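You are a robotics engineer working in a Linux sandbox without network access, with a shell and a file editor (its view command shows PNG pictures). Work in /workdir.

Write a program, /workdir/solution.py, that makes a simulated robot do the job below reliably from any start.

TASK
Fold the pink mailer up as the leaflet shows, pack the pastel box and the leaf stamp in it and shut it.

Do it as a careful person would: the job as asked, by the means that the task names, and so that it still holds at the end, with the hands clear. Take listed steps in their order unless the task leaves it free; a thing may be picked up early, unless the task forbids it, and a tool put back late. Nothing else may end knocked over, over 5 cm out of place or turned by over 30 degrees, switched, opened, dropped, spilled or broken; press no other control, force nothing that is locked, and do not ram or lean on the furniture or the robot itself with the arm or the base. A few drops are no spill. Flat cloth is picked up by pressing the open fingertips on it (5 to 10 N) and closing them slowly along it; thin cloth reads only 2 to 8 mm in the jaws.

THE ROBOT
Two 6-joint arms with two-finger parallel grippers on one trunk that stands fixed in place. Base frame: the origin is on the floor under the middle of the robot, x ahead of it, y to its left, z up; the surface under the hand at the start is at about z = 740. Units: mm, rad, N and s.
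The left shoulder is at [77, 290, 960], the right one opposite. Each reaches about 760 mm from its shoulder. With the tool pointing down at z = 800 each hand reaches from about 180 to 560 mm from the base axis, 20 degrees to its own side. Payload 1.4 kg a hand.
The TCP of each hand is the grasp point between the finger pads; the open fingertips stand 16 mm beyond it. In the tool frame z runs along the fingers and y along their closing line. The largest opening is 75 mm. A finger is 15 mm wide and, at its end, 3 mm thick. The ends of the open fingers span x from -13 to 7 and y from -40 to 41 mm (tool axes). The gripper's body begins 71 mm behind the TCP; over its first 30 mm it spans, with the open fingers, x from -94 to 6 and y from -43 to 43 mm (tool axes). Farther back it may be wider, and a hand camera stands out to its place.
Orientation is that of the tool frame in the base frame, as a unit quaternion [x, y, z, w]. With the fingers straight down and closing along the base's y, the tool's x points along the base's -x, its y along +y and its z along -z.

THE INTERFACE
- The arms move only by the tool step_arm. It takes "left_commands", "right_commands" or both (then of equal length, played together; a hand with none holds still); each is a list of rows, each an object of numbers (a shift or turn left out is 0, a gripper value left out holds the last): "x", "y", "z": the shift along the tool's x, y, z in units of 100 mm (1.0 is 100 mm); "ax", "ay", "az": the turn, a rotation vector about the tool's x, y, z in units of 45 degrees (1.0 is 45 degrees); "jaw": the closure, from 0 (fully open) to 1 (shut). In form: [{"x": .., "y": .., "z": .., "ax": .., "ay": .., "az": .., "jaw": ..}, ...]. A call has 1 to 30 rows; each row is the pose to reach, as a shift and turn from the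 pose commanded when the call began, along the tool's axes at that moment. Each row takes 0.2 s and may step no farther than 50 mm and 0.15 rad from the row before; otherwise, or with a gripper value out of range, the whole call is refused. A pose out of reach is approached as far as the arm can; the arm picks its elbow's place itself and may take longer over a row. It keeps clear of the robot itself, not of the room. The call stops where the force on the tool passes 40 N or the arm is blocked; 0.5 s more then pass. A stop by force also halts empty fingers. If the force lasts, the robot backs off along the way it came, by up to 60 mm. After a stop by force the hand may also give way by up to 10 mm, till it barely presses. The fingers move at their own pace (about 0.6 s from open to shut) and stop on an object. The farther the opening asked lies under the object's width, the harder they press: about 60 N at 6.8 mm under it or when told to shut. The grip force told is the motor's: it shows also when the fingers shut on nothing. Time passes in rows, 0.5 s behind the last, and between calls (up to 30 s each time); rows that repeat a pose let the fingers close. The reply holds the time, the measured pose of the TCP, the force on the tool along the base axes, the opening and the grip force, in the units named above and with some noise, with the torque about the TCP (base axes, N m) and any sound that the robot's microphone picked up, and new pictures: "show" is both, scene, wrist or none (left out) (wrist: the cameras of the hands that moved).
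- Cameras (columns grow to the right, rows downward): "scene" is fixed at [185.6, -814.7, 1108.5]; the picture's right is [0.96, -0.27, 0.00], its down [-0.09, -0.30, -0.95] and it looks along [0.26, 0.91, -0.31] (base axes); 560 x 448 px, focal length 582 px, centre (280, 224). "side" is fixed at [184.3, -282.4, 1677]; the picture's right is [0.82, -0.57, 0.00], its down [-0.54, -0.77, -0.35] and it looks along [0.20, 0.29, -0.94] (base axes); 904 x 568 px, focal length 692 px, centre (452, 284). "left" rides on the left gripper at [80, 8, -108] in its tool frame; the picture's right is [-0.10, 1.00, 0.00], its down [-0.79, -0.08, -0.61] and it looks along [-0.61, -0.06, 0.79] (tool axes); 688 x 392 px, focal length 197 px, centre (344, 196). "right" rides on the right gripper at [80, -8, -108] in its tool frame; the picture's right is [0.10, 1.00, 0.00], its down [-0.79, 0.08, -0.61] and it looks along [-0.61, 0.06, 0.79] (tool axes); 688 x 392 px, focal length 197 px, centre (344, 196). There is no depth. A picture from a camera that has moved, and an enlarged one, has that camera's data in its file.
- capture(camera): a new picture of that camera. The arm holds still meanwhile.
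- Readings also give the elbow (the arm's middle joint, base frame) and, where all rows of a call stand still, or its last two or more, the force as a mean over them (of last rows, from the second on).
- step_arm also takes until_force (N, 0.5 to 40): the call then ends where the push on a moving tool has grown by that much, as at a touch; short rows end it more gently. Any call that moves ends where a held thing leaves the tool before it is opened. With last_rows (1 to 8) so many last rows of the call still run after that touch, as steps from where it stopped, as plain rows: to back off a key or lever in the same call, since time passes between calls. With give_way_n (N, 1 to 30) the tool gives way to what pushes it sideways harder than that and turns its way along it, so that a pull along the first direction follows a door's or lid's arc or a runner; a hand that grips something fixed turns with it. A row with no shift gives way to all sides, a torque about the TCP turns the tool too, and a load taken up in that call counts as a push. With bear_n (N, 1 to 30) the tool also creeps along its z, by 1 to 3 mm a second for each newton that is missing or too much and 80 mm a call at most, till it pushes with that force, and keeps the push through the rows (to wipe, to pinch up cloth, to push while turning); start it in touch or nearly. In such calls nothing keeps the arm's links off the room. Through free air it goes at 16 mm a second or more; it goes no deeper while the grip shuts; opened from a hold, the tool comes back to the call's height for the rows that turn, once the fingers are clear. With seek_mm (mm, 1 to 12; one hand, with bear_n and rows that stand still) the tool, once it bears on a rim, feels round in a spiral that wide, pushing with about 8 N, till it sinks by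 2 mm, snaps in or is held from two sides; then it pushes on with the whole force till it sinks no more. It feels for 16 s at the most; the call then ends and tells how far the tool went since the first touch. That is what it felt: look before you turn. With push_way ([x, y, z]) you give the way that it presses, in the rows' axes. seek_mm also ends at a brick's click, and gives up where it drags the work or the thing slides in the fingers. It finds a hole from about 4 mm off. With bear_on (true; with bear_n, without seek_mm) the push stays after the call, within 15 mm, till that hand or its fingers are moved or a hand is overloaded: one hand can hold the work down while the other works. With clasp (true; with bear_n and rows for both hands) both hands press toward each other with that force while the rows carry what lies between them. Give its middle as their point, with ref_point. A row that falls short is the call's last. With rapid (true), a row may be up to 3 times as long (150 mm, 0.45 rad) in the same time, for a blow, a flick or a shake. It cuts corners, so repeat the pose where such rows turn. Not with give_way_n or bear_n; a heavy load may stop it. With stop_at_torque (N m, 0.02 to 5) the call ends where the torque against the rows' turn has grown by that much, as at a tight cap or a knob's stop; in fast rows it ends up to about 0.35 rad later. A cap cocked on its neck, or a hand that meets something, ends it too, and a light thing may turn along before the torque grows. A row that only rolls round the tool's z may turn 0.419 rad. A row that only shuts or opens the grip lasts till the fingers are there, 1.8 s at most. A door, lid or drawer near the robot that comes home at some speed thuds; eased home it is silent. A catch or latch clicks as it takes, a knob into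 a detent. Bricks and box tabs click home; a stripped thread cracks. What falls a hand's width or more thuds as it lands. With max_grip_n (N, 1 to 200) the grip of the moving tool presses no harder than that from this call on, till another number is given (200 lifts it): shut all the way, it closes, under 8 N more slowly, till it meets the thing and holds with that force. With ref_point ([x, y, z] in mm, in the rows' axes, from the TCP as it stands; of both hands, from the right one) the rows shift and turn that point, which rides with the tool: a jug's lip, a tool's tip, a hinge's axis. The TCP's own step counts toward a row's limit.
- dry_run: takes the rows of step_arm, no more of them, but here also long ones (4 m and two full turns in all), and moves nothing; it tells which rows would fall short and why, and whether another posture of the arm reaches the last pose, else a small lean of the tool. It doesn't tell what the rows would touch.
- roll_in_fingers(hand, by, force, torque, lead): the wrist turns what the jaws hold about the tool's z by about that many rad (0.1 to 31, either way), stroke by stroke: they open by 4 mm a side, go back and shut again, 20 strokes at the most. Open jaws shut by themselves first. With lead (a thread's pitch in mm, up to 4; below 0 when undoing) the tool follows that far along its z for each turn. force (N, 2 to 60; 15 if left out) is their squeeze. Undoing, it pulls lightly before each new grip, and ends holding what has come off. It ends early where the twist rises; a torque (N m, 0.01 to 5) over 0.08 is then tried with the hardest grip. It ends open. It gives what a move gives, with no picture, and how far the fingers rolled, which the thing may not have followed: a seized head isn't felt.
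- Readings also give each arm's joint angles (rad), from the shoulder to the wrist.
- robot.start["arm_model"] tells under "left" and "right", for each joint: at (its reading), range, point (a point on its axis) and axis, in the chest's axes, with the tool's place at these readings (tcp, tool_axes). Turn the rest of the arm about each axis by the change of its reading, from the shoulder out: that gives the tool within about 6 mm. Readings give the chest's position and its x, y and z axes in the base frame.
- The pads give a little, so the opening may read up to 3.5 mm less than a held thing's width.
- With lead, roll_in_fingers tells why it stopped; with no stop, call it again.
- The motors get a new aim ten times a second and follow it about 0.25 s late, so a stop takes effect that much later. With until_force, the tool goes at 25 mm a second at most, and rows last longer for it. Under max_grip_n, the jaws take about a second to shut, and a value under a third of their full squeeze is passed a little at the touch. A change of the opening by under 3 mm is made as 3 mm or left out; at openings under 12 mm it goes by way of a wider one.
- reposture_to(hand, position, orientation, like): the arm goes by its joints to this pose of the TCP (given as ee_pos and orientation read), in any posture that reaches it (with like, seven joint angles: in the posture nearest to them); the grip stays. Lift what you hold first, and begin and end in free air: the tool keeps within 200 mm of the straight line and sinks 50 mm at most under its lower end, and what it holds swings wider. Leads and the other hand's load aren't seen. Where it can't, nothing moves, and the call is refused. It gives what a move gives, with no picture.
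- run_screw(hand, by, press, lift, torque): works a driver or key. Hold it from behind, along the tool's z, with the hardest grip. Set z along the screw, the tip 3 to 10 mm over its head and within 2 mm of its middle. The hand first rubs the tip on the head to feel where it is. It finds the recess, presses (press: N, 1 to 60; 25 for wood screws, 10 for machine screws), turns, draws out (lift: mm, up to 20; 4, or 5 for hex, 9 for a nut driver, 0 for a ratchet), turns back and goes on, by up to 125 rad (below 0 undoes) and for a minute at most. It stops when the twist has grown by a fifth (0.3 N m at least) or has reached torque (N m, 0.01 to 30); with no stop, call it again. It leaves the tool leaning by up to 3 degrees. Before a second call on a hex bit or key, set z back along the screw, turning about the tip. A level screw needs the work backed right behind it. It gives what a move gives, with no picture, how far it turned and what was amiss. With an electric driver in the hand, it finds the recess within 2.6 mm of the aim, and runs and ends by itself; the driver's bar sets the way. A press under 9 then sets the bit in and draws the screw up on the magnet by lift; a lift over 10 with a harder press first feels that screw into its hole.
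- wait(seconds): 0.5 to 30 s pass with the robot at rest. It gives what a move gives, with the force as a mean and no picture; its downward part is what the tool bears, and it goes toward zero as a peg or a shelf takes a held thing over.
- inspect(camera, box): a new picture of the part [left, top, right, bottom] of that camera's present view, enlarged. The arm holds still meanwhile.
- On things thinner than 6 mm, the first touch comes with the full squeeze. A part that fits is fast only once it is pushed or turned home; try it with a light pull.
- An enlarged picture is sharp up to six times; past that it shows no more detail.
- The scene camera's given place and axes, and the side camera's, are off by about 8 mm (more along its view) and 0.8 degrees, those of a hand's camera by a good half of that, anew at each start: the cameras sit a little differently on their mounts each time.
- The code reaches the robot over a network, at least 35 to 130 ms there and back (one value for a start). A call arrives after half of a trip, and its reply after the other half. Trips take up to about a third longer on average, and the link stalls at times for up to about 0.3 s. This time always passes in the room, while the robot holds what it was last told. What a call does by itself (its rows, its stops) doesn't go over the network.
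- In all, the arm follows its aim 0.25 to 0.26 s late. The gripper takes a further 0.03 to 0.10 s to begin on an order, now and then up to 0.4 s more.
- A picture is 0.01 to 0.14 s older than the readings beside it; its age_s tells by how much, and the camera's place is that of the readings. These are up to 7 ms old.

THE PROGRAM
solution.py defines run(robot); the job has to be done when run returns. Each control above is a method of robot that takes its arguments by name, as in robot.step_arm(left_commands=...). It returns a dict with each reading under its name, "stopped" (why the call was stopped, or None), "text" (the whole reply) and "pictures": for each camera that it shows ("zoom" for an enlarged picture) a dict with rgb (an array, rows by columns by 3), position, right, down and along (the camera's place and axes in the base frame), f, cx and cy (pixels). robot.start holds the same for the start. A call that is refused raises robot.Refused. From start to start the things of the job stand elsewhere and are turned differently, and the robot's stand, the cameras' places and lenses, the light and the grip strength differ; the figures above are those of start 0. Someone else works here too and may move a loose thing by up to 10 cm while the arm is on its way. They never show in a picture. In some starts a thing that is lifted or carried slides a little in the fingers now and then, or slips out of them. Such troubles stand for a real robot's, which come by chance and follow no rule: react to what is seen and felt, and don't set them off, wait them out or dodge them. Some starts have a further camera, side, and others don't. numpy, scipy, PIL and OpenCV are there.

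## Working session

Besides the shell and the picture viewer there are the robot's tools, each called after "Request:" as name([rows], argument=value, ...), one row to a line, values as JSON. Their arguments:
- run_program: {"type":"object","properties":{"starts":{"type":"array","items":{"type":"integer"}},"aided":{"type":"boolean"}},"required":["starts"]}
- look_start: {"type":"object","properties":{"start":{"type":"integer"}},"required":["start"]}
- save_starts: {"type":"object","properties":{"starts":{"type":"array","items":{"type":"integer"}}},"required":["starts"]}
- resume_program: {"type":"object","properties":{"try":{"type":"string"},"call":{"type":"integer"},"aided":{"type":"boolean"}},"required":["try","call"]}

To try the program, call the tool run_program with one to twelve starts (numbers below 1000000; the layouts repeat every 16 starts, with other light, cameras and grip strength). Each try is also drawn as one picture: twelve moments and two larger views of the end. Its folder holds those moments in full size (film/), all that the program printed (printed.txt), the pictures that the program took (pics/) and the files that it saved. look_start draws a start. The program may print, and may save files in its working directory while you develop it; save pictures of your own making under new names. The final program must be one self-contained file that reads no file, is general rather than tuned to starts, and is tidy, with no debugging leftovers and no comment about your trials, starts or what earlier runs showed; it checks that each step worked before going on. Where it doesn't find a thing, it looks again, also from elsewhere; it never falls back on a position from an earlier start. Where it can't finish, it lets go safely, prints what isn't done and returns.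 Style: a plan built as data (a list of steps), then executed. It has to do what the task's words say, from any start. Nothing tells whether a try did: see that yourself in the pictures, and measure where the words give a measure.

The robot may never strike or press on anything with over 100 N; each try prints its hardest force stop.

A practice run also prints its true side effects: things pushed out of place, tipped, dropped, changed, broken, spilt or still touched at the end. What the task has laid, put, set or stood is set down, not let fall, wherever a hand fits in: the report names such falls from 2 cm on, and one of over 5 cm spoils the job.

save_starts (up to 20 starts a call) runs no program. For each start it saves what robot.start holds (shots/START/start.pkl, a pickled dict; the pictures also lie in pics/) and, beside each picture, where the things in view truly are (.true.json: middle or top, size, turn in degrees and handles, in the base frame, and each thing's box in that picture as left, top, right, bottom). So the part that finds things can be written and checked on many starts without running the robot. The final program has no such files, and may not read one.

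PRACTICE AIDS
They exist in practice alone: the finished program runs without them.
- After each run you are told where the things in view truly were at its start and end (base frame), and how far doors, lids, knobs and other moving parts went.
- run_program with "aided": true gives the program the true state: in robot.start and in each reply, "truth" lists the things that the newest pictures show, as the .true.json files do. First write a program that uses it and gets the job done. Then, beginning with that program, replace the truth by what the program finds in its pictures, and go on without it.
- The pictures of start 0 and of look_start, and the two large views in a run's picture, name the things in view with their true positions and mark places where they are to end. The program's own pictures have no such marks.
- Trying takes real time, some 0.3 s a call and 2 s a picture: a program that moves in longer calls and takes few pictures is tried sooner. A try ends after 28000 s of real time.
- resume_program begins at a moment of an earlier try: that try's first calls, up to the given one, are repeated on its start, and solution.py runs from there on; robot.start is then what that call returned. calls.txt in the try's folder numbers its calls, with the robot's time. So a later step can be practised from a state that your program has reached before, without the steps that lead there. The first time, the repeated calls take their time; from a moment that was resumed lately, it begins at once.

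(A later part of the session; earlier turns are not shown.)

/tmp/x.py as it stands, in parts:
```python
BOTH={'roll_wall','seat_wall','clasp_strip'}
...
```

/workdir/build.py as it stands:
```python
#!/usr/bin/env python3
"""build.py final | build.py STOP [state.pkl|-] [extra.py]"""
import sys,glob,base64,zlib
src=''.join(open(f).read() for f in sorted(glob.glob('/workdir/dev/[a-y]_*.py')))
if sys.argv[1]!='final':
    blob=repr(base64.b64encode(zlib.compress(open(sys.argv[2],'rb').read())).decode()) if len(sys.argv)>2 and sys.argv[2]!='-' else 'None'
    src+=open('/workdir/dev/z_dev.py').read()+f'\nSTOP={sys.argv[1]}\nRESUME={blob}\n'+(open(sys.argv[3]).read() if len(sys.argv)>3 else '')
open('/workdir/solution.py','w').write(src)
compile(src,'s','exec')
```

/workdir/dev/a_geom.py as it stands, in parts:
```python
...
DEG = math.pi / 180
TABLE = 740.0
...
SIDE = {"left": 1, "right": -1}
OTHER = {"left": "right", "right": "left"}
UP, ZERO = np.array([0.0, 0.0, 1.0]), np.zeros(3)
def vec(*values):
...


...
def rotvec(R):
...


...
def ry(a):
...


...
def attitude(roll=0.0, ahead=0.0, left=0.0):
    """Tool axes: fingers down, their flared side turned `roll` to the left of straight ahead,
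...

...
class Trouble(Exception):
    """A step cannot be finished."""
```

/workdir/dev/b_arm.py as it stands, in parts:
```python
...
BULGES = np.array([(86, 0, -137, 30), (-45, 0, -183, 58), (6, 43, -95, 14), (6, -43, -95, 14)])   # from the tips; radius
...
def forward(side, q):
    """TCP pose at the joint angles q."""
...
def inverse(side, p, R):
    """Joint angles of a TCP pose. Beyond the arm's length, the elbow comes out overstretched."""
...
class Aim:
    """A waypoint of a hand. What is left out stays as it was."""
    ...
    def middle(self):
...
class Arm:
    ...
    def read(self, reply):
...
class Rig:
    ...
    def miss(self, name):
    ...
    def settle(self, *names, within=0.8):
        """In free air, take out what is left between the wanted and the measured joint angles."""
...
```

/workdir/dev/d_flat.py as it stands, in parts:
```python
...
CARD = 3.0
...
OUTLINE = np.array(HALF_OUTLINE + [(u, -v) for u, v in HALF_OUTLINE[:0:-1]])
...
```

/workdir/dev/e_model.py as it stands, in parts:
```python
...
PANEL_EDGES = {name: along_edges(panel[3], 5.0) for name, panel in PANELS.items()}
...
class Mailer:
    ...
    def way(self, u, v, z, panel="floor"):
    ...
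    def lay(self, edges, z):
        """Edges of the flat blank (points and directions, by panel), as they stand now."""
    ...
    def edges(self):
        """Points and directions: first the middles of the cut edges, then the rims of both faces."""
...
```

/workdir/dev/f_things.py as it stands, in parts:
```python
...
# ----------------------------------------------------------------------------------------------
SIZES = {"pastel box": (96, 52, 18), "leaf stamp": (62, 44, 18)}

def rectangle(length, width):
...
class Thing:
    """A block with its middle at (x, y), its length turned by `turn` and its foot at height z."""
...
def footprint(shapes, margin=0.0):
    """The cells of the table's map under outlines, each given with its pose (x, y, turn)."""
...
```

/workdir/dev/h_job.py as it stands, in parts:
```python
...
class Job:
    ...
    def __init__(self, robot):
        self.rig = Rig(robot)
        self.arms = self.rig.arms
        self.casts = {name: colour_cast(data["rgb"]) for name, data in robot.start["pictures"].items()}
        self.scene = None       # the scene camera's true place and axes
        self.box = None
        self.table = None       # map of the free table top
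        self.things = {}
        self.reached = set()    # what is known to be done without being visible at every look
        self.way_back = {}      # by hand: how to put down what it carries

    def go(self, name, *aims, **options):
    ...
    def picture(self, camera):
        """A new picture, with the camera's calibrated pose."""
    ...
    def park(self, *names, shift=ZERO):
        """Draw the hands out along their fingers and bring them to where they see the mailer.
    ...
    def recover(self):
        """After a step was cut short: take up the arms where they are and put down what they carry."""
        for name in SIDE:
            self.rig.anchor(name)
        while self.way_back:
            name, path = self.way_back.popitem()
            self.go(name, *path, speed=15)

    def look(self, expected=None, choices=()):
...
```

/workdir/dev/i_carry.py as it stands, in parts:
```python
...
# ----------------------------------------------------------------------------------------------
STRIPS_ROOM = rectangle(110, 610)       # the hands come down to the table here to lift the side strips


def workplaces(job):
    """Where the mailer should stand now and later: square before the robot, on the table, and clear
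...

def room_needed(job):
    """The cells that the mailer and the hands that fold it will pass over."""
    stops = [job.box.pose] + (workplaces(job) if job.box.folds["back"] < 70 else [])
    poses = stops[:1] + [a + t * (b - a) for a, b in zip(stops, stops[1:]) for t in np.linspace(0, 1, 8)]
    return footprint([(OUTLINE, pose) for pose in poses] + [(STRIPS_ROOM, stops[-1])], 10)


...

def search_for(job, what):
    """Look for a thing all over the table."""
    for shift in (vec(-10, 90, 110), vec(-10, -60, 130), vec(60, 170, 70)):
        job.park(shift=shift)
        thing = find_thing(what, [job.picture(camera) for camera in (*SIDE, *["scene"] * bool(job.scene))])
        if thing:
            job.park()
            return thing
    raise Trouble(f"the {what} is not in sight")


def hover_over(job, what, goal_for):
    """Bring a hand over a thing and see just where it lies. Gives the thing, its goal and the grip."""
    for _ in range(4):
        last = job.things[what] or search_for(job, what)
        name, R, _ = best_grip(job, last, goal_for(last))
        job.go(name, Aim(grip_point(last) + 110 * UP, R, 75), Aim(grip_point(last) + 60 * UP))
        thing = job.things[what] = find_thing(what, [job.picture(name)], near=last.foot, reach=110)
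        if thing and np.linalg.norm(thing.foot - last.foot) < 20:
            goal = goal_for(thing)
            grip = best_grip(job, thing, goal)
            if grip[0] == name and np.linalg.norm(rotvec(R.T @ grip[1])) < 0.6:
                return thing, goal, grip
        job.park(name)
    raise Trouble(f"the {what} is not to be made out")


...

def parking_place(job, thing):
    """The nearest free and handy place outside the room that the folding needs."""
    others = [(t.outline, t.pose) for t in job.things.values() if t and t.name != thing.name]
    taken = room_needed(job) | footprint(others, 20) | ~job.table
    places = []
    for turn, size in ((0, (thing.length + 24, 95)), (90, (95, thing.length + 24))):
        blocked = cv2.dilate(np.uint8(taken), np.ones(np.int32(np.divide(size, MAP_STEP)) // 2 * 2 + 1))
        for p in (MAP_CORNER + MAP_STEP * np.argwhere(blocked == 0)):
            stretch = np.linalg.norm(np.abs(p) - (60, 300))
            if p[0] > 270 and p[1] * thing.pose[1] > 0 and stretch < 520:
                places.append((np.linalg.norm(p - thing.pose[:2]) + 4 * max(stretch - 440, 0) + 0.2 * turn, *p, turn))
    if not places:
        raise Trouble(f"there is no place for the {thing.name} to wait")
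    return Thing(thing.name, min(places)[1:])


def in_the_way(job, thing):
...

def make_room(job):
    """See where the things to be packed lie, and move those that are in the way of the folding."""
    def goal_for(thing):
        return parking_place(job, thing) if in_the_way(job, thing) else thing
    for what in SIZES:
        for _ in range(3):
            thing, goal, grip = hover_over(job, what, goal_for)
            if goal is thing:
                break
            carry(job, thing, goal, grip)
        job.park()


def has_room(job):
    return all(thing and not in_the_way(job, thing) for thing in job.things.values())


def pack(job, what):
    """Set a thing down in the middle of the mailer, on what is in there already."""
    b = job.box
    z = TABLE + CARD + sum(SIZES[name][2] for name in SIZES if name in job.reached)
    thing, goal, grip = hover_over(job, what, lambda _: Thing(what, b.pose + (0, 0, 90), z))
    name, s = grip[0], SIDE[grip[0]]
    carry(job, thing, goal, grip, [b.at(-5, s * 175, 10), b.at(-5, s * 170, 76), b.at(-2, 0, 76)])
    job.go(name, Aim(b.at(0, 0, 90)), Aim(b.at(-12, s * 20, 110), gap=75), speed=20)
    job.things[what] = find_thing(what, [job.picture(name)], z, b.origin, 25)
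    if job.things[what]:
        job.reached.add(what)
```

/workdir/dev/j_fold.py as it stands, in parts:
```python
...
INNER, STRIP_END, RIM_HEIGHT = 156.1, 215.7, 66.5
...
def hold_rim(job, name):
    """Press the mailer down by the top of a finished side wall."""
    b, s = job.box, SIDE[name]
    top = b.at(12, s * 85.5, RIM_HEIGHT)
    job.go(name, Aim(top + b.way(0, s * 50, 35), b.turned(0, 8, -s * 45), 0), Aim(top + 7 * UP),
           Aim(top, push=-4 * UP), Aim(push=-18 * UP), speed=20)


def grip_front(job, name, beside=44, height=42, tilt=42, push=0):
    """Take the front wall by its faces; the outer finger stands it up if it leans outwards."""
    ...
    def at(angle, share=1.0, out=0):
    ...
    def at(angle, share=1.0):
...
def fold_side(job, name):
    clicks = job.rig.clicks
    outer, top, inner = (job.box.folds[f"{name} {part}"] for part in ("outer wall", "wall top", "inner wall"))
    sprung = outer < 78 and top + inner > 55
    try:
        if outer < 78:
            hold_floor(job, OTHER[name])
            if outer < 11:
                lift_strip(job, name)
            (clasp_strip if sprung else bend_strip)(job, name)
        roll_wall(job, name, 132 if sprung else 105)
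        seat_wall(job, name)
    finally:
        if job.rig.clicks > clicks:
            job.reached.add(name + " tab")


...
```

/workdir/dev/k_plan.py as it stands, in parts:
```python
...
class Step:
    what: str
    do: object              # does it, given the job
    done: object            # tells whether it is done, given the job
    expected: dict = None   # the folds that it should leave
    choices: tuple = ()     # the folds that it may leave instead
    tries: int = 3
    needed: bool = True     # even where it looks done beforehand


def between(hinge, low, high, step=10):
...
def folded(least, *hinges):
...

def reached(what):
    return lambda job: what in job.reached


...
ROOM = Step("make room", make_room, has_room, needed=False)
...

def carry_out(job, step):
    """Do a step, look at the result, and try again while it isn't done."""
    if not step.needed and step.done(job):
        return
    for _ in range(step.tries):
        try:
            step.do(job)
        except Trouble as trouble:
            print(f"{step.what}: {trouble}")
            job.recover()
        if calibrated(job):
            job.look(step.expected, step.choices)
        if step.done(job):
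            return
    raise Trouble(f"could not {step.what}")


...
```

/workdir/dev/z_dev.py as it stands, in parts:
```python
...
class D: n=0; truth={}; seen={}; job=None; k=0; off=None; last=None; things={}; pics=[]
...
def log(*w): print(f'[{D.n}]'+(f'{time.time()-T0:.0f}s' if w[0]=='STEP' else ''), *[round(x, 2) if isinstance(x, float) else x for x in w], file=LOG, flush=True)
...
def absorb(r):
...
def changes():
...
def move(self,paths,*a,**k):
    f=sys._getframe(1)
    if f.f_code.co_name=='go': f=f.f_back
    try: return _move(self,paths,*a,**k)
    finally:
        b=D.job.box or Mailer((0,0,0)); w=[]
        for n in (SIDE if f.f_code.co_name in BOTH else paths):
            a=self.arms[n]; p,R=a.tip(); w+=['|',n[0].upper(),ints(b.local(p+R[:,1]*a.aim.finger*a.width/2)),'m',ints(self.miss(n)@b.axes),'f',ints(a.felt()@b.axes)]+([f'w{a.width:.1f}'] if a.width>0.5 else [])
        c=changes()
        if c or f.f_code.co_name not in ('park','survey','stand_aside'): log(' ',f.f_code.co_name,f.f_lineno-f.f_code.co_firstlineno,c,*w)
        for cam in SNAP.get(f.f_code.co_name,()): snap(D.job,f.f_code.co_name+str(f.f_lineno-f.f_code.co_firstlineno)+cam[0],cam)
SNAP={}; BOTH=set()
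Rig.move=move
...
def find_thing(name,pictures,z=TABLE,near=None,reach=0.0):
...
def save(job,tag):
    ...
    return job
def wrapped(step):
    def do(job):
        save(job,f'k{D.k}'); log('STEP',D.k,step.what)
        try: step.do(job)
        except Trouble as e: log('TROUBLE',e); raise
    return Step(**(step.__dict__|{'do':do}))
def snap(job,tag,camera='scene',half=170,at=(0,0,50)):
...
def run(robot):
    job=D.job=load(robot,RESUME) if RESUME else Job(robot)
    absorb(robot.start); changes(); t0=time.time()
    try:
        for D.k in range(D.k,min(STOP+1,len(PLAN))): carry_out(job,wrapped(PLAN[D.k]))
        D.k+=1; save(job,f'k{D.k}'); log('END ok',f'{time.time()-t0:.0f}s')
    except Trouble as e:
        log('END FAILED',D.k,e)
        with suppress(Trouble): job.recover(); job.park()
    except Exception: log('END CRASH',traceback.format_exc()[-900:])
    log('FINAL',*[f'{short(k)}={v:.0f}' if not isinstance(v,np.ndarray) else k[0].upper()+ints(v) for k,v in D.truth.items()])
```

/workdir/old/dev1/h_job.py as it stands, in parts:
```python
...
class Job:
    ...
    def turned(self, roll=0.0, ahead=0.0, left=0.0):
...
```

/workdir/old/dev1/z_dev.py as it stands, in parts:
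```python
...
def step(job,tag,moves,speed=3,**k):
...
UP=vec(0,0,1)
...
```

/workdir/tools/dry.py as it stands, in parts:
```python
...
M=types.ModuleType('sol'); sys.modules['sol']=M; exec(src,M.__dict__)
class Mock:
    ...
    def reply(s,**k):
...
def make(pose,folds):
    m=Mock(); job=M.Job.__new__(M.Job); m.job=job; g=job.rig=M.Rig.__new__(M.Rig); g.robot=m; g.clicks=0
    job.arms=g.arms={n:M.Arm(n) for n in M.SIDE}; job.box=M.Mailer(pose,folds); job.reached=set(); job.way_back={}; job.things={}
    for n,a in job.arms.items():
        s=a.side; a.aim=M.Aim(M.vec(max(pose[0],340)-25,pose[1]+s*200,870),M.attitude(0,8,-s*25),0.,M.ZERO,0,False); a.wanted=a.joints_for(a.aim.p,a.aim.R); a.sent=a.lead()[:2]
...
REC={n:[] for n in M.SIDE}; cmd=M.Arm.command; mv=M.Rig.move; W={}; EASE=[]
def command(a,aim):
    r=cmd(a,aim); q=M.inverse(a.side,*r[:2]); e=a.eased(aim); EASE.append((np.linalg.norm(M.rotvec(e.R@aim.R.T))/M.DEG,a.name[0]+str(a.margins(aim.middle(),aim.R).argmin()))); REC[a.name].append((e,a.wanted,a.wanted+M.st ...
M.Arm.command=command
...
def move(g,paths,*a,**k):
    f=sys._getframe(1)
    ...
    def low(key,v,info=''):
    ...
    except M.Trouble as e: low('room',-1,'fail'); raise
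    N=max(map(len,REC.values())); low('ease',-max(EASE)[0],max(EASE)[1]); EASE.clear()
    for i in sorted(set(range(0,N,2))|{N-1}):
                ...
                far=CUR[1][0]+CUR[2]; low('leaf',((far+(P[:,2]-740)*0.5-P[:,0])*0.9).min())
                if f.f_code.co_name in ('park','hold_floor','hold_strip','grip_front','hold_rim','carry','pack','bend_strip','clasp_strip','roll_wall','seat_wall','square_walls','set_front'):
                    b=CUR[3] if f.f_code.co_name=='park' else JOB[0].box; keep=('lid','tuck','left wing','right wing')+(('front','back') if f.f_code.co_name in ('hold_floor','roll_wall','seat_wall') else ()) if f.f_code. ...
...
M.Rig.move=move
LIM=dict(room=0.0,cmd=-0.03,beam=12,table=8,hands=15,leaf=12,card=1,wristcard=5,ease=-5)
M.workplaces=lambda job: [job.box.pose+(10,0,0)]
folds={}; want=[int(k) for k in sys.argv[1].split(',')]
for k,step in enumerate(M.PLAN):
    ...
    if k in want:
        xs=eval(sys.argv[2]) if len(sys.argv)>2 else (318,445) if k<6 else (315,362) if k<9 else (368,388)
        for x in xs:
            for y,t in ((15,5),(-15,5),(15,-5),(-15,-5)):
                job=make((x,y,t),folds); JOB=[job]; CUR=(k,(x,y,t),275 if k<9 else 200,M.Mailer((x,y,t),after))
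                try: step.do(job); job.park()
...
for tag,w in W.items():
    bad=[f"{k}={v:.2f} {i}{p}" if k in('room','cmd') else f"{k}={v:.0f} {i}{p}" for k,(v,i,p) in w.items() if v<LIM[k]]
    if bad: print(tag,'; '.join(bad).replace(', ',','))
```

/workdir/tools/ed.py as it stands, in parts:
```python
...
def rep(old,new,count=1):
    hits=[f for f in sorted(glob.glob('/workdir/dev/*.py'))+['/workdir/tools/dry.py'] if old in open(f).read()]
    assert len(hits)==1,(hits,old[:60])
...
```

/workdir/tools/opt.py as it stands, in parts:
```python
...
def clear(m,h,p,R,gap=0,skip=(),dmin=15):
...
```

```bash
cd /workdir; cat tools/ed.py; python3 - <<'E'
import sys; sys.path.append('tools')
s=open('dev/i_carry.py').read()
a=s.index('def room_needed'); b=s.index('def search_for')
s=s[:a]+'''def room_needed(job, spare=0):
    """The cells that the mailer and the hands that fold it will pass over."""
    if job.box.folds["back"] > 70:
        return footprint([(STRIPS_ROOM, job.box.pose), (rectangle(230, 270), job.box.pose)], spare)
    stops = [job.box.pose] + workplaces(job)
    poses = [a + t * (b - a) for a, b in zip(stops, stops[1:]) for t in np.linspace(0, 1, 8)]
    return footprint([(OUTLINE, pose) for pose in poses] + [(STRIPS_ROOM, stops[-1])], 10 + spare)


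def grip_axes(turn, tilt):
    """Tool axes that close across a thing's width, with the flared side tilted up."""
    return attitude(turn) @ ry(-tilt * DEG)


def grip_point(thing):
    return thing.foot + (thing.height - 8) * UP


def hand_gap(points, p, R):
    """About how far the open hand stays from the nearest of some points."""
    local = (points - p) @ R
    x, y, z = local.T
    flare, half = (np.interp(-z, (0, 30, 48, 62, 125), column) for column in ((5, 32, 54, 94, 94), (40, 47, 54, 59, 45)))
    return min(np.max([-flare - x, x - 6, np.abs(y) - half, z], 0).min(),
               (np.linalg.norm(local[:, None] - BULGES[:, :3], axis=-1) - BULGES[:, 3]).min())


def best_grip(job, thing, goal, tilts):
    """The hand, and its axes at the thing and at its goal, that leave the joints the most room
    and stay clear of the mailer."""
    card = job.box.lay(PANEL_EDGES, CARD / 2)[0]

    def ease(name, a, b, tilt):
        poses = [(grip_point(thing) + t * (goal.foot - thing.foot), grip_axes(a + t * (b - a), tilt)) for t in (0, 0.5, 1)]
        room = min(job.arms[name].room(p + rise * UP, R) for p, R in poses[::2] for rise in (0, 80))
        gap = min(hand_gap(card, p + rise * UP, R) for p, R in poses for rise in (8, 50))
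        return (min(room, 0.3) + 0.02 * min(gap, 12) - 0.003 * abs(tilt - 10) - 0.0003 * abs(a - b)
                + 0.0005 * SIDE[name] * thing.pose[1])

    def turns(name, t):
        return [a for a in (t.pose[2] % 180 + k * 180 for k in (-1, 0)) if -150 < a * SIDE[name] < 65]
    name, a, b, tilt = max(((name, a, b, tilt) for name in SIDE for a in turns(name, thing)
                            for b in turns(name, goal) for tilt in tilts), key=lambda grip: ease(*grip))
    return name, grip_axes(a, tilt), grip_axes(b, tilt)


'''+s[b:]
a=s.index('def hover_over'); b=s.index('def parking_place')
s=s[:a]+'''def hover_over(job, what, goal_for, tilts):
    """Bring a hand over a thing and see just where it lies. Gives the thing, its goal and the grip."""
    for _ in range(4):
        last = job.things[what] or search_for(job, what)
        name, R, _ = best_grip(job, last, goal_for(last), tilts)
        job.go(name, Aim(job.arms[name].aim.p + 15 * UP, R, 75), Aim(grip_point(last) + 125 * UP),
               Aim(grip_point(last) + 60 * UP))
        thing = job.things[what] = find_thing(what, [job.picture(name)], last.z, last.foot, 110)
        if thing and np.linalg.norm(thing.foot - last.foot) < 20:
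            goal = goal_for(thing)
            grip = best_grip(job, thing, goal, tilts)
            if grip[0] == name and np.linalg.norm(rotvec(R.T @ grip[1])) < 0.6:
                return thing, goal, grip
        job.park(name)
    raise Trouble(f"the {what} is not to be made out")


def carry(job, thing, goal, grip, via):
    """Take a thing up, carry its foot through the given points, and set it down at its goal."""
    name, R_from, R_to = grip
    arm, start, end = job.arms[name], grip_point(thing), grip_point(goal)
    job.go(name, Aim(start + 25 * UP, R_from))
    job.rig.settle(name)
    job.go(name, Aim(start, gap=thing.width + 18), speed=8)
    if job.rig.miss(name)[2] > 5:
        raise Trouble(f"a finger came down on the {thing.name}")
    job.go(name, Aim(gap=thing.width, shut=True), hold=6, max_grip_n=25)
    path = [Aim(start + 10 * UP, R_from)] + [Aim(p + start - thing.foot, R_to) for p in via]
    for k, aim in enumerate(path + [Aim(end + 4 * UP)]):
        if k == len(path):
            job.rig.settle(name)
        job.way_back[name] = path[:k][::-1] + [Aim(start, R_from)]
        job.go(name, aim, speed=22 if 0 < k < len(path) else 10)
        if abs(arm.width - thing.width) > 6:
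            raise Trouble(f"the {thing.name} is not in the fingers")
    if job.rig.miss(name)[2] > 12:
        raise Trouble(f"something is in the way of the {thing.name}")
    job.go(name, Aim(end, push=-2 * UP), speed=4, hold=1)
    job.way_back.clear()
    job.go(name, Aim(gap=thing.width + 5, shut=False), Aim(), Aim(push=ZERO), Aim(end + 20 * UP),
           speed=8, max_grip_n=200)
    job.go(name, Aim(path[-1].p + 20 * UP, gap=20), speed=15)
    job.things[thing.name] = goal


'''+s[b:]
a=s.index('def make_room')
s=s[:a]+'''def make_room(job):
    """See where the things to be packed lie, and move those that are in the way of the folding."""
    def goal_for(thing):
        return parking_place(job, thing) if in_the_way(job, thing) else thing
    for what in SIZES:
        if not job.things[what] or in_the_way(job, job.things[what]):
            for _ in range(3):
                thing, goal, grip = hover_over(job, what, goal_for, (2, 10, 18, 26))
                if goal is thing:
                    break
                carry(job, thing, goal, grip, [goal.foot + 10 * UP])
            job.park()


def has_room(job):
    return all(thing and not in_the_way(job, thing) for thing in job.things.values())


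def packing_height(what):
    """The things are stacked, the larger one first."""
    return TABLE + CARD + sum(size[2] for size in list(SIZES.values())[:list(SIZES).index(what)])


def pack(job, what):
    """While one hand holds the mailer, the other brings a thing over its front corner, in between
    the wings, and sets it down in the middle."""
    b = job.box
    thing, _, grip = hover_over(job, what, lambda t: Thing(
        what, (*b.at(-45, math.copysign(200, b.local(t.foot)[1]), 0)[:2], b.pose[2] + 90)), (22,))
    name, s = grip[0], SIDE[grip[0]]
    hold_rim(job, OTHER[name])
    carry(job, thing, Thing(what, b.pose + (0, 0, 90), packing_height(what)), grip,
          [b.at(-45, s * 200, 12), b.at(-45, s * 170, 80), b.at(-40, s * 15, 80), b.at(0, 0, 78)])
    job.go(name, Aim(b.at(-45, 0, 115)), Aim(b.at(-45, s * 150, 125)))


def packed(job, what):
    """Look into the mailer: does the thing lie there, clear of where the wings and the tuck go?"""
    b = job.box
    job.go("left", Aim(b.at(-40, 190, 140), b.turned(-90, 0, -15), 20), Aim(b.at(-35, -15, 115)))
    thing = find_thing(what, [job.picture("left")], packing_height(what), b.origin, 50)
    job.go("left", Aim(b.at(-40, 170, 135)))
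    job.park()
    if not thing:
        return False
    job.things[what] = thing
    u, v, _ = b.local(thing.edges()[0]).T
    return u.min() > -44 and u.max() < 53 and np.abs(v).max() < 70
'''
s=s.replace("taken = room_needed(job) | footprint","taken = room_needed(job, 8) | footprint")
open('dev/i_carry.py','w').write(s)

s=open('dev/h_job.py').read()
s=s.replace('''            name, path = self.way_back.popitem()
            self.go(name, *path, speed=15)''','''            name, path = self.way_back.popitem()
            if self.arms[name].width > 30:
                self.go(name, *path, speed=15)''')
s=s.replace("self.reached = set()    # what is known to be done without being visible at every look","self.latched = set()    # the side walls whose tabs have clicked")
open('dev/h_job.py','w').write(s)

s=open('dev/j_fold.py').read()
s=s.replace('job.reached.add(name + " tab")','job.latched.add(name)')
s=s.replace('''           Aim(top, push=-4 * UP), Aim(push=-18 * UP), speed=20)
''','''           Aim(top, push=-4 * UP), Aim(push=-18 * UP), speed=20)
    if np.linalg.norm(job.rig.miss(name)) > 14:
        raise Trouble("the hand has missed the side wall")
''')
open('dev/j_fold.py','w').write(s)

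s=open('dev/k_plan.py').read()
s=s.replace('''    tries: int = 3
    needed: bool = True     # even where it looks done beforehand
''','''    needs: tuple = ()       # steps that are done before each try, unless they hold already
    tries: int = 3
''')
a=s.index('def reached'); b=s.index('def carry_out')
s=s[:a]+'''ROOM = Step("make room", make_room, has_room)
SLIDE = Step("square the flat mailer up", slide_blank, partial(stands_right, within=(7, 20, 6)), needs=(ROOM,), tries=5)
DRAG = Step("draw the mailer to its workplace", drag_mailer, stands_right, choices=(between("front", 40, 90),))


def ears_step(name):
    ears = [f"{name} {wall} ear" for wall in ("front", "back")]
    return Step(f"fold the {name} ears in", partial(fold_ears, name=name), folded(75, *ears), dict.fromkeys(ears, 87),
                (*[between(ear, -30, 105, 15) for ear in ears], between("front", 70, 90), between("back", 70, 90)),
                (DRAG,))


def side_step(name):
    hinges = [f"{name} {part}" for part in ("outer wall", "wall top", "inner wall")]
    states = [dict(zip(hinges, angles)) for angles in (
        (0, 0, 0), (7, 0, 0), (14, 1, 1), (25, 5, 5), (45, 5, 5), (45, 20, 10), (45, 40, 10), (45, 40, 35),
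        (45, 50, 60), (55, 55, 57), (90, 77, 94), (90, 78, 102), (90, 91, 89))]
    return Step(f"roll the {name} side wall over its ears", partial(fold_side, name=name),
                lambda job: name in job.latched and job.box.folds[hinges[0]] > 78, states[-1],
                (states, between("front", 70, 90), between("back", 70, 90)), (DRAG, ROOM), tries=5)


def wing_step(name):
    return Step(f"fold the {name} wing", partial(fold_wing, name=name), folded(85, name + " wing"),
                {name + " wing": 95}, (between(name + " wing", -15, 105, 15), between("lid", -20, 20)), (DRAG,))


PLAN = [
    Step("calibrate on the flat mailer", calibrate, calibrated),
    Step("calibrate at the workplace", calibrate, calibrated, needs=(ROOM, SLIDE)),
    Step("raise the front wall", raise_front, folded(55, "front"), {"front": 65}, (between("front", 0, 90),),
         (replace(SLIDE, done=partial(stands_right, within=(20, 30, 12))),)),
    Step("raise the back wall", raise_back, folded(33, "back"), {"back": 43},
         (between("back", 0, 60), between("front", 10, 90)), (ROOM, DRAG)),
    Step("set the back wall upright", set_back, folded(78, "back"), {"back": 88},
         (between("back", 30, 100), between("lid", -10, 30), *[between(f"{name} back ear", -30, 0) for name in SIDE]),
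         (replace(DRAG, done=partial(stands_right, within=(22, 25, 8))),)),
    Step("set the front wall upright", set_front, folded(78, "front"), {"front": 86},
         (between("front", 30, 100), between("back", 70, 100), *[between(f"{name} front ear", -20, 0) for name in SIDE]),
         (DRAG,)),
    ears_step("right"),
    ears_step("left"),
    Step("square the front and back walls", square_walls, folded(84.5, "front", "back"), {"front": 88, "back": 88},
         (between("front", 70, 90), between("back", 70, 90)), (DRAG,), tries=2),
    side_step("left"),
    side_step("right"),
    wing_step("left"),
    wing_step("right"),
    Step("fold the tuck flap", fold_tuck, folded(60, "tuck"), {"tuck": 74, "lid": -24},
         (between("lid", -40, 10), between("tuck", 0, 90, 15)), (DRAG,)),
    *[Step(f"pack the {what}", partial(pack, what=what), partial(packed, what=what), needs=(DRAG,), tries=4)
      for what in SIZES],
    Step("shut the lid", shut_lid, folded(85, "lid"), {"lid": 91, "tuck": 88},
         (between("lid", -30, 90), between("tuck", 60, 105, 15)), (DRAG,)),
]


'''+s[b:]
s=s.replace('''    if not step.needed and step.done(job):
        return
    for _ in range(step.tries):
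''','''    for _ in range(step.tries):
        for need in step.needs:
            if not need.done(job):
                carry_out(job, need)
''')
open('dev/k_plan.py','w').write(s)

s=open('dev/z_dev.py').read()
s=s.replace('''def wrapped(step):
    def do(job):
        save(job,f'k{D.k}'); log('STEP',D.k,step.what)''','''_out=carry_out
def carry_out(job,step): return _out(job,wrapped(step))
def wrapped(step):
    def do(job):
        save(job,f'k{D.k}'); log('STEP',D.k,step.what)''')
s=s.replace("carry_out(job,wrapped(PLAN[D.k]))","carry_out(job,PLAN[D.k])")
s=s.replace("    absorb(robot.start); changes(); t0=time.time()","    absorb(robot.start); changes(); t0=time.time(); D.k=FIRST or D.k\n    if not hasattr(job,'latched'): job.latched={n[:-4] for n in job.reached if n.endswith(' tab')}")
s=s.replace("SNAP={}; BOTH=set()","SNAP={}; BOTH=set(); FIRST=0")
open('dev/z_dev.py','w').write(s)
s=open('tools/dry.py').read()
s=s.replace('job.reached=set()','job.latched=set()').replace("(318,445) if k<6 else (315,362) if k<9 else (368,388)","(318,445) if k<3 else (330,374) if k<5 else (368,388)").replace("275 if k<9 else 200","275 if k<5 else 200")
open('tools/dry.py','w').write(s)
E
cat > /tmp/pk2.py <<'E'
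import sys; sys.argv=['','99']
exec(open('/workdir/tools/dry.py').read().split("folds={}; want")[0])
folds={}
for st in M.PLAN[:14]: folds|=st.expected or {}
for what,pose in (('pastel box',(523,264,90)),('pastel box',(290,200,0)),('pastel box',(480,170,30)),('leaf stamp',(380,-361,0)),('leaf stamp',(280,-190,90)),('leaf stamp',(500,-230,140))):
  for bp in ((378,0,0),(388,15,-5),(368,-15,5)):
    job=make(bp,folds); JOB=[job]; CUR=(14,bp+pose,200,job.box); job.things={what:M.Thing(what,pose)}
    M.find_thing=lambda *a,**k: job.things[what]; job.picture=lambda n: None
    try: M.pack(job,what); job.park(); M.packed(job,what)
    except M.Trouble as e: print(pose,e)
for tag,w in W.items():
    bad=[f"{k}={v:.2f} {i}{p}" if k in('room','cmd') else f"{k}={v:.0f} {i}{p}" for k,(v,i,p) in w.items() if v<LIM[k]+(4 if k=='card' else 0)]
    if bad: print(tag,'; '.join(bad).replace(', ',','))
E
sed -i "s/'hold_rim','carry','pack',/'hold_rim','carry','pack','packed','hover_over',/" tools/dry.py; time python3 /tmp/pk2.py
```

```text
import glob
def rep(old,new,count=1):
    hits=[f for f in sorted(glob.glob('/workdir/dev/*.py'))+['/workdir/tools/dry.py'] if old in open(f).read()]
    assert len(hits)==1,(hits,old[:60])
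    s=open(hits[0]).read(); assert count==0 or s.count(old)==count,(s.count(old),old[:60])
    open(hits[0],'w').write(s.replace(old,new))
def cut(start,end,new):
    hits=[f for f in sorted(glob.glob('/workdir/dev/*.py')) if start in open(f).read()]
    assert len(hits)==1,(hits,start)
    s=open(hits[0]).read(); i=s.index(start); j=s.index(end,i+1) if end else len(s)
    open(hits[0],'w').write(s[:i]+new+s[j:])
14 hover_over:5 ease=-8 l13(378,0,0,290,200,0)
14 carry:4 ease=-14 l13(378,0,0,290,200,0)
14 carry:6 ease=-14 l13(378,0,0,290,200,0); leaf=10 (368,-15,5,523,264,90)
14 carry:9 ease=-14 l13(378,0,0,290,200,0)
14 carry:15 ease=-14 l13(378,0,0,290,200,0)
14 carry:22 card=4 l lid(368,-15,5,523,264,90)
real	0m33.316s
user	0m33.175s
sys	0m0.112s
```

```bash
cd /workdir; python3 - <<'E'
import sys; sys.path.append('tools'); from ed import *
rep("gap=thing.width + 18","gap=thing.width + 13")
rep('''    if not places:
        raise Trouble(f"there is no place for the {thing.name} to wait")
    return Thing(thing.name, min(places)[1:])
''','''    arm = job.arms["left" if thing.pose[1] > 0 else "right"]
    for _, *pose in sorted(places):
        goal = Thing(thing.name, pose)
        if arm.room(grip_point(goal), grip_axes(-arm.side * pose[2], PACKING_TILTS[-1])) > 0.08:
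            return goal
    raise Trouble(f"there is no place for the {thing.name} to wait")
''')
rep('''to lift the side strips
''','''to lift the side strips
PACKING_TILTS = (15, 22)                # so tilted, the hand fits in between the mailer's wings
''')
cut('''    thing, _, grip = hover_over(job, what, lambda t: Thing(''','''    job.go(name, Aim(b.at(-45, 0, 115))''','''
    def beside(thing):
        return Thing(what, (*b.at(-45, math.copysign(200, b.local(thing.foot)[1]), 0)[:2], b.pose[2] + 90))
    thing, stop, grip = hover_over(job, what, beside, PACKING_TILTS)
    name, s = grip[0], SIDE[grip[0]]
    rise = stop if abs(b.local(thing.foot)[1]) > 130 else thing
    hold_rim(job, OTHER[name])
    carry(job, thing, Thing(what, (*b.at(0, s * 6, 0)[:2], stop.pose[2]), packing_height(what)), grip,
          [rise.foot + 12 * UP, vec(*rise.pose[:2], TABLE + 80), b.at(-40, s * 15, 80), b.at(0, s * 6, 78)])
''')
E
python3 /tmp/pk2.py; cat > ex/71.py <<'E'
FIRST=8
SNAP={'carry':('scene',)}
BOTH={'carry'}
E
./build.py 16 runs/065_start0/st_307_k12.pkl ex/71.py
```

```text
14 carry:4 ease=-7 l13(378,0,0,290,200,0)
14 carry:6 ease=-7 l13(378,0,0,290,200,0)
14 carry:9 ease=-7 l13(378,0,0,290,200,0)
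14 carry:15 ease=-7 l13(378,0,0,290,200,0); card=3 l right wing(388,15,-5,290,200,0)
14 carry:20 card=4 r left wing(368,-15,5,380,-361,0)
14 carry:22 card=3 r left wing(368,-15,5,380,-361,0)
14 carry:24 card=4 l right wing(388,15,-5,290,200,0)
```

Request:
resume_program(try="065_start0", call=307, aided=true)

```text
start 0: the program ran to its end; ended at 809 s after 43 calls; force stops 1, the hardest at 40 N; side effects: swap box left inner is still touched; picture: runs/071_start0/film.png
truly, at the start (base frame, mm): pink mailer middle [389.0, -2.0, 741.0], turned -70.0 degrees; pastel box middle [403.0, 214.0, 749.0], turned 124.0 degrees; pink mailer inside top [392.0, 0.0, 743.0], turned -70.0 degrees; leaf stamp middle [378.0, -318.0, 749.0], turned -18.0 degrees; pink mailer right front ear middle [350.0, -130.0, 741.0], turned to -0.0 degrees (shut 90.0, open 0.0); pink mailer right wall top middle [441.0, -145.0, 741.0], turned to -0.0 degrees (shut 90.0, open 0.0); pink mailer right outer wall middle [430.0, -113.0, 741.0], turned to -0.0 degrees (shut 90.0, open 0.0); pink mailer right inner wall middle [453.0, -176.0, 741.0], turned to -0.0 degrees (shut 90.0, open 0.0); pink mailer left wall top middle [336.0, 142.0, 741.0], turned to 0.0 degrees (shut 90.0, open 0.0); pink mailer left outer wall middle [348.0, 110.0, 741.0], turned to -0.0 degrees (shut 90.0, open 0.0); pink mailer left inner wall middle [325.0, 173.0, 741.0], turned to 0.0 degrees (shut 90.0, open 0.0); pink mailer left front ear middle [276.0, 72.0, 741.0], turned to -0.0 degrees (shut 90.0, open 0.0); pink mailer front wall middle [312.0, -30.0, 741.0], turned to 0.0 degrees (shut 90.0, open 0.0); pink mailer right back ear middle [501.0, -75.0, 741.0], turned to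 0.0 degrees (shut 90.0, open 0.0); pink mailer left back ear middle [427.0, 127.0, 741.0], turned to 0.0 degrees (shut 90.0, open 0.0); pink mailer back wall middle [466.0, 27.0, 741.0], turned to -0.0 degrees (shut 90.0, open 0.0)
truly, at the end (base frame, mm): pink mailer middle [380.0, 33.0, 741.0], turned -95.0 degrees; pastel box middle [480.0, 256.0, 749.0], turned 91.0 degrees; pink mailer inside top [384.0, 32.0, 743.0], turned -95.0 degrees; leaf stamp middle [376.0, -355.0, 749.0], turned 1.0 degrees; pink mailer front wall middle [328.0, 37.0, 772.0], turned to 88.3 degrees (shut 90.0, open 0.0); pink mailer left inner wall middle [385.0, 98.0, 782.0], turned to 68.1 degrees (shut 90.0, open 0.0); pink mailer left wall top middle [387.0, 121.0, 804.0], turned to 74.7 degrees (shut 90.0, open 0.0); pink mailer left front ear middle [357.0, 120.0, 771.0], turned to 89.1 degrees (shut 90.0, open 0.0); pink mailer left outer wall middle [387.0, 122.0, 772.0], turned to 86.9 degrees (shut 90.0, open 0.0); pink mailer back wall middle [433.0, 28.0, 772.0], turned to 85.7 degrees (shut 90.0, open 0.0); pink mailer left back ear middle [418.0, 115.0, 772.0], turned to 89.0 degrees (shut 90.0, open 0.0); pink mailer right front ear middle [343.0, -51.0, 771.0], turned to 87.3 degrees (shut 90.0, open 0.0); pink mailer lid middle [439.0, 28.0, 852.0], turned to 0.5 degrees (shut 90.0, open 0.0); pink mailer left lid wing middle [447.0, 127.0, 852.0], turned to 0.9 degrees (shut 90.0, open 0.0); pink mailer right back ear middle [404.0, -56.0, 772.0], turned to 85.5 degrees (shut 90.0, open 0.0); pink mailer right outer wall middle [370.0, -86.0, 742.0], turned to 0.1 degrees (shut 90.0, open 0.0)
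truly, parts that move: pink mailer right front ear turns from 90 (shut) to 0 (open) degrees: -0 at the start, -0 to 87.6 on the way, 87.3 at the end; pink mailer right wall top turns from 90 (shut) to 0 (open) degrees: -0 at the start, -0 to 1.7 on the way, 1.2 at the end; pink mailer right outer wall turns from 90 (shut) to 0 (open) degrees: -0 at the start, -0.2 to 1 on the way, 0.1 at the end; pink mailer right inner wall turns from 90 (shut) to 0 (open) degrees: -0 at the start, -0 to -0 on the way, 0 at the end; pink mailer left wall top turns from 90 (shut) to 0 (open) degrees: 0 at the start, 0 to 98.3 on the way, 74.7 at the end; pink mailer left outer wall turns from 90 (shut) to 0 (open) degrees: -0 at the start, -0 to 90.3 on the way, 86.9 at the end; pink mailer left inner wall turns from 90 (shut) to 0 (open) degrees: 0 at the start, -0.1 to 70.1 on the way, 68.1 at the end; pink mailer left front ear turns from 90 (shut) to 0 (open) degrees: -0 at the start, -0 to 89.9 on the way, 89.1 at the end
roll the left side wall over its ears: stopped in row 5 (right hand): the force on the tool passed its limit at 40 N (the readings are from after the stop); the commanded pose is now the measured one
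```

```bash
cd /workdir; ./lg '.' 071 | cut -c1-210 | tail -60; ./lg 'roll_wall|seat_wall' 070 | cut -c1-200 | head -24
```

```text
== runs/071_start0
[307]0s STEP 8 square the front and back walls
[308] hold_strip 3 | R -7,-145,1 m -2,-4,-5 f 0,0,-19 w67.9
[309] square_walls 10 rt=2 | L 82,55,43 m -1,0,2 f 0,0,-1
[310] square_walls 11 M379,7,-2,0 B=93 | L 54,55,51 m -2,0,-1 f -4,0,0
[311] square_walls 12 | L -1,189,99 m -1,-1,-1 f 0,0,0
[312] square_walls 14 | L -87,65,32 m -2,0,0 f 0,0,0
[313] square_walls 15 M386,9,-5,1 F=93 | L -50,68,46 m 4,3,-1 f 3,0,0
[314] square_walls 16 F=88 B=88 | L -85,174,84 m 0,-1,1 f 0,2,2
[316] let_go 7 | R -4,-140,6 m 1,1,0 f 0,-1,1 w67.9
[320] LOOK 389,5,-5 err [2.7 -4.3 -0.6] F=88-0 B=88-0 lbe=85+4 rbe=86+7 2s
[320]44s STEP 9 draw the mailer to its workplace
[321] grip_front 7 | L -55,45,40 m -2,1,-2 f 0,0,1 w27.6
[322] grip_front 8 F=90 | L -52,45,41 m 0,1,-1 f 0,0,1 w2.8
[323] drag_mailer 5 M375,4,0,1 B=86 | L -65,34,43 m 0,0,1 f 0,0,1 w2.8
[324] let_go 4 F=88 | L -52,44,43 m 0,0,1 f 0,1,2 w24.5
[328] LOOK 378,0,0 err [3.2 -4.4 -0.7] F=88-0 lbe=84+4 rbe=86+5 2s
[328]62s STEP 9 roll the left side wall over its ears
[330] hold_floor 3 | R 0,-34,6 m -5,-1,-2 f 2,1,-17 w20.6
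[331] lift_strip 9 | L -25,225,11 m -1,0,0 f 0,0,0 w59.5
[332] lift_strip 10 | L -29,226,1 m -5,0,1 f 0,0,-4 w59.5
[333] lift_strip 11 | L -28,215,0 m -4,-1,0 f 0,-4,-3 w59.8
[335] lift_strip 12 lt=12 lo=33 li=11 | L -27,178,84 m -3,-5,-2 f 0,-2,1 w59.8
[336] lift_strip 13 lt=1 lo=13 li=1 | L -24,229,41 m 0,-2,2 f 0,0,0 w59.5
[337] bend_strip 5 | L -17,203,8 m -1,-1,0 f -1,1,1
[338] bend_strip 6 lt=76 lo=90 li=11 lbe=90 | L -17,61,69 m -1,0,-2 f -1,2,-1
[339] roll_wall 7 lt=79 li=10 | R -12,31,84 m -2,-1,-2 f -1,-1,1
[340] roll_wall 9 lt=96 li=12 lfe=90 | R -11,33,53 m -1,-1,-3 f 0,0,-1
[341] roll_wall 10 | L -10,92,45 m -2,0,0 f 0,-1,0
[342] roll_wall 13 lt=98 li=61 | R -12,61,23 m -6,2,-1 f 2,3,-3 w22.0
[343] seat_wall 5 | R -7,34,-2 m -7,-9,-8 f 2,3,-21 w21.7
[344] seat_wall 6 | L -31,77,73 m 1,0,0 f -1,1,0
[345] seat_wall 9 | L -33,77,74 m -1,0,0 f 0,1,0
[346] TEXT stopped in row 5 (right hand): the force on the tool passed its limit at 40 N (the readings are from after the stop); the commanded pose is now the measured one
[346] seat_wall 10 M380,32,-5,0 lt=74 lo=87 li=70 | R 5,43,12 m 5,-3,6 f 1,2,-25 w41.6
[346] TROUBLE stopped in row 5 (right hand): the force on the tool passed its limit at 40 N (the readings are from after the stop); the commanded pose is now the measured one
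[348] REFUSED reposture_to was refused: it found no way there; nothing moved
[348] END FAILED 9 reposture_to was refused: it found no way there; nothing moved
[350] REFUSED reposture_to was refused: it found no way there; nothing moved
[350] FINAL M380,33,-5,0 P480,256,749,91,0 L376,-355,749,1,0 rfe=87 rt=1 ro=0 ri=0 lt=75 lo=87 li=68 lfe=89 F=88 rbe=86 lbe=89 B=86 lw=1 L=0 rw=0 T=-0
== runs/070_start0
[356] roll_wall 7 lt=85 | L -19,62,66 m -3,2,-5 f 0,1,-1 | R -10,32,85 m 0,0,-1 f 0,0,0
[357] roll_wall 9 lt=98 li=9 | L -18,64,64 m -2,4,-7 f -1,1,0 | R -13,32,52 m -3,-1,-4 f 0,0,-1
[358] roll_wall 10 | L -10,91,45 m -2,-1,0 f 0,-1,0 | R -13,32,52 m -3,-1,-4 f 0,0,-1
[359] roll_wall 13 M388,8,-5,0 li=60 | L -9,91,45 m -1,-1,0 f 0,-1,0 | R -11,60,22 m -5,1,-1 f 1,3,-2 w21.7
[360] seat_wall 5 M390,10,-6,0 | L -8,94,42 m 0,2,-3 f -1,-1,1 | R -6,35,-1 m -7,-8,-7 f 2,3,-22 w21.3
[361] seat_wall 6 | L -33,78,73 m -1,1,-1 f -1,0,0 | R -6,35,-2 m -7,-8,-8 f 2,2,-21 w21.3
[362] seat_wall 9 | L -33,76,75 m -1,-1,0 f 0,1,0 | R -6,35,-2 m -7,-8,-8 f 2,2,-21 w21.3
[363] seat_wall 10 M391,12,-6,0 lt=79 li=101 | L -33,76,75 m -1,-1,0 f 0,1,0 | R -4,35,2 m -4,-8,-5 f 3,3,-23 w48.3
[364] seat_wall 12 lt=95 li=86 | L -36,80,57 m -4,3,-10 f 0,1,-23 | R -4,36,2 m -4,-8,-4 f 3,3,-23 w47.9
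[365] seat_wall 13 | L -36,80,57 m -4,3,-10 f 0,1,-23 | R -5,35,1 m -6,-8,-5 f 2,3,-23 w40.6
[366] seat_wall 16 | L -36,80,57 m -4,3,-10 f 0,1,-23 | R -25,-38,101 m 0,2,1 f -1,-1,1
[383] roll_wall 7 rt=86 | L -13,-30,85 m -3,2,-2 f 0,0,0 | R -16,-63,65 m 0,-2,-5 f 0,0,-4
[384] roll_wall 9 rt=98 ri=9 | L -13,-33,54 m -3,1,-2 f -1,1,0 | R -16,-65,63 m 0,-4,-8 f 0,0,-2
[385] roll_wall 10 M392,15,-6,0 | L -13,-32,54 m -3,1,-2 f -1,1,0 | R -7,-90,47 m 1,2,2 f 0,2,-1
[386] roll_wall 13 rt=99 ri=60 | L -9,-60,23 m -3,0,-1 f 0,-2,-1 w22.0 | R -7,-90,46 m 1,2,1 f 0,2,-1
[387] seat_wall 5 M394,14,-4,0 | L -9,-34,-1 m -9,9,-6 f 2,-3,-22 w21.3 | R -5,-91,46 m 3,1,1 f 0,1,0
[388] seat_wall 6 | L -9,-34,-1 m -9,9,-6 f 2,-3,-22 w21.3 | R -32,-77,72 m 0,0,-1 f 0,-1,0
[389] seat_wall 9 | L -8,-34,0 m -9,9,-6 f 2,-2,-22 w21.3 | R -32,-77,74 m 0,0,-1 f 0,0,0
[390] seat_wall 10 M394,11,-4,0 rt=70 ri=108 | L -5,-33,3 m -5,10,-3 f 4,-4,-27 w48.3 | R -32,-77,74 m 0,0,-1 f 0,0,0
[391] seat_wall 12 | L -4,-33,3 m -4,10,-3 f 4,-4,-27 w48.3 | R -38,-83,56 m -6,-6,-11 f 1,2,-25
[392] seat_wall 13 | L -7,-34,2 m -8,9,-4 f 3,-3,-24 w41.3 | R -38,-83,56 m -6,-6,-11 f 1,2,-25
[393] seat_wall 9 | L -7,-34,2 m -8,9,-4 f 3,-3,-24 w41.3 | R -33,-76,77 m -1,1,3 f 0,1,-1
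[394] seat_wall 10 ri=110 | L -4,-31,3 m -4,13,-4 f 3,-3,-25 w52.8 | R -33,-76,77 m -1,1,3 f 0,1,-1
```

```bash
cd /workdir; ls runs/071_start0 | head -30; sed -n '343,350p' runs/071_start0/calls.txt | cut -c1-300; ls old ex | head -80
```

```text
calls.txt
film
film.png
log.txt
look_320.pkl
look_328.pkl
pics
printed.txt
solution.py
st_307_k8.pkl
st_320_k9.pkl
st_328_k9.pkl
343 802.2 s step_arm
344 804.5 s step_arm
345 805.5 s step_arm
346 807.0 s step_arm
347 807.8 s reposture_to
348 808.7 s reposture_to
ex:
1.py
10.py
11.py
12.py
13.py
14.py
15.py
16.py
17.py
18.py
19.py
2.py
20.py
21.py
22.py
23.py
24.py
25.py
26.py
27.py
28.py
29.py
3.py
30.py
31.py
32.py
33.py
34.py
35.py
36.py
37.py
38.py
39.py
4.py
40.py
41.py
42.py
43.py
5.py
6.py
7.py
71.py
8.py
9.py

old:
base.py
dev1
e1.py
e2.py
e3.py
kin.py
vis.py
```

```bash
cd /workdir; python3 - <<'E'
import sys; sys.path.append('tools'); from ed import *
rep("""+([f'w{a.width:.1f}'] if a.width>0.5 else [])""","""+([f'w{a.width:.1f}'] if a.width>0.5 else [])+([f'F{np.linalg.norm(a.force):.0f}'] if np.linalg.norm(a.force)>17 else [])""")
s=open('tools/dry.py').read()
s=s.replace("    r=cmd(a,aim); q=M.inverse(a.side,*r[:2]);","    r=cmd(a,aim); q=M.inverse(a.side,*r[:2]); FR.append((np.linalg.norm(reading(a,q)),a.name[0]));")
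s=s.replace("def command(a,aim):","""FR=[]
def reading(a,q):
    p,R=M.forward(a.side,a.wanted); J=[]
    for e in np.eye(6):
        p2,R2=M.forward(a.side,a.wanted+1e-4*e); J.append(np.r_[(p2-p)/1000,M.rotvec(R2@R.T)]/1e-4)
    return np.linalg.solve(np.array(J),M.STIFFNESS*(q-a.wanted-a.way*M.PLAY))[:3]
def command(a,aim):""")
s=s.replace("    N=max(map(len,REC.values()));","    low('force',-max(FR)[0],max(FR)[1]); FR.clear()\n    N=max(map(len,REC.values()));")
s=s.replace("ease=-5)","ease=-5,force=-25)")
open('tools/dry.py','w').write(s)
E
time python3 tools/dry.py 2,3,4,5,6,7,8,9,10,11,12,13,16 2>&1 | cut -c1-200
```

```text
2 raise_front:15 force=-32 l(445,-15,-5)
2 raise_front:18 force=-28 l(445,-15,-5)
3 park:12 ease=-5 l16(330,15,5)
4 hold_strip:3 force=-53 r(374,15,-5)
4 set_back:15 force=-62 r(374,15,5); room=-1.00 fail(374,-15,5)
4 let_go:7 force=-25 l(330,15,5)
5 hold_strip:3 force=-28 l(368,15,5)
6 hold_strip:3 force=-28 l(368,15,5)
6 fold_ears:15 ease=-5 r13(368,15,-5)
7 hold_strip:3 force=-28 r(368,-15,-5)
7 fold_ears:15 ease=-5 l13(368,15,5)
8 hold_strip:3 force=-28 r(368,-15,-5)
8 square_walls:11 card=-1 l left wing(368,15,-5)
9 seat_wall:5 force=-26 r(368,-15,5)
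9 seat_wall:9 force=-29 l(368,-15,5); hands=1 (368,15,5)
9 seat_wall:10 force=-25 r(368,15,-5); hands=1 (368,15,-5)
9 seat_wall:12 force=-34 l(368,-15,5); hands=0 (368,15,5)
9 seat_wall:13 hands=1 (368,15,5)
9 seat_wall:16 force=-25 r(368,-15,5); hands=9 (368,15,5)
9 let_go:7 force=-30 l(368,-15,5)
10 seat_wall:5 force=-26 l(368,15,-5)
10 seat_wall:9 force=-29 r(368,15,-5); hands=1 (368,15,-5)
10 seat_wall:10 force=-25 l(368,-15,5); hands=1 (368,15,5)
10 seat_wall:12 force=-34 r(368,15,-5); hands=0 (368,15,-5)
10 seat_wall:13 hands=1 (368,15,-5)
10 seat_wall:16 force=-25 l(368,15,-5); hands=9 (368,-15,-5)
10 let_go:7 force=-30 r(368,15,-5)
16 shut_lid:19 force=-60 r(388,15,5)
16 shut_lid:20 force=-26 r(388,15,5)
real	2m12.616s
user	2m12.441s
sys	0m0.156s
```

```bash
cd /workdir; cat > ex/72.py <<'E'
FIRST=8
BOTH={'seat_wall'}
def seat_wall(job, name):
    b, s, far = job.box, SIDE[name], OTHER[name]
    top, foot, clicks = b.at(-32, s * 77, RIM_HEIGHT), b.at(1, s * 43, 5.5), job.rig.clicks
    job.go(far, Aim(foot + 3 * UP, finger=-s), Aim(foot, push=b.way(0, s, -6)), Aim(push=-20 * UP), speed=4, hold=1)
    job.go(name, Aim(b.at(-12, s * 101, 50), push=ZERO), Aim(b.at(-24, s * 100, 75)),
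           Aim(top + 7 * UP, b.turned(0, 11, -s * 58)), speed=10)
    for g in (26,30,34,38,42,46,50):
        job.go(far, Aim(foot, gap=g), speed=3, max_grip_n=200)
        log('RAW',job.arms[far].force@b.axes,job.rig.reply[far+'_gripper_force'])
        snap(job,f'open{g}',far)
    raise Trouble('x')
PLAN[9].tries=1
E
./build.py 9 runs/065_start0/st_307_k12.pkl ex/72.py
```

```text
(no output)
```

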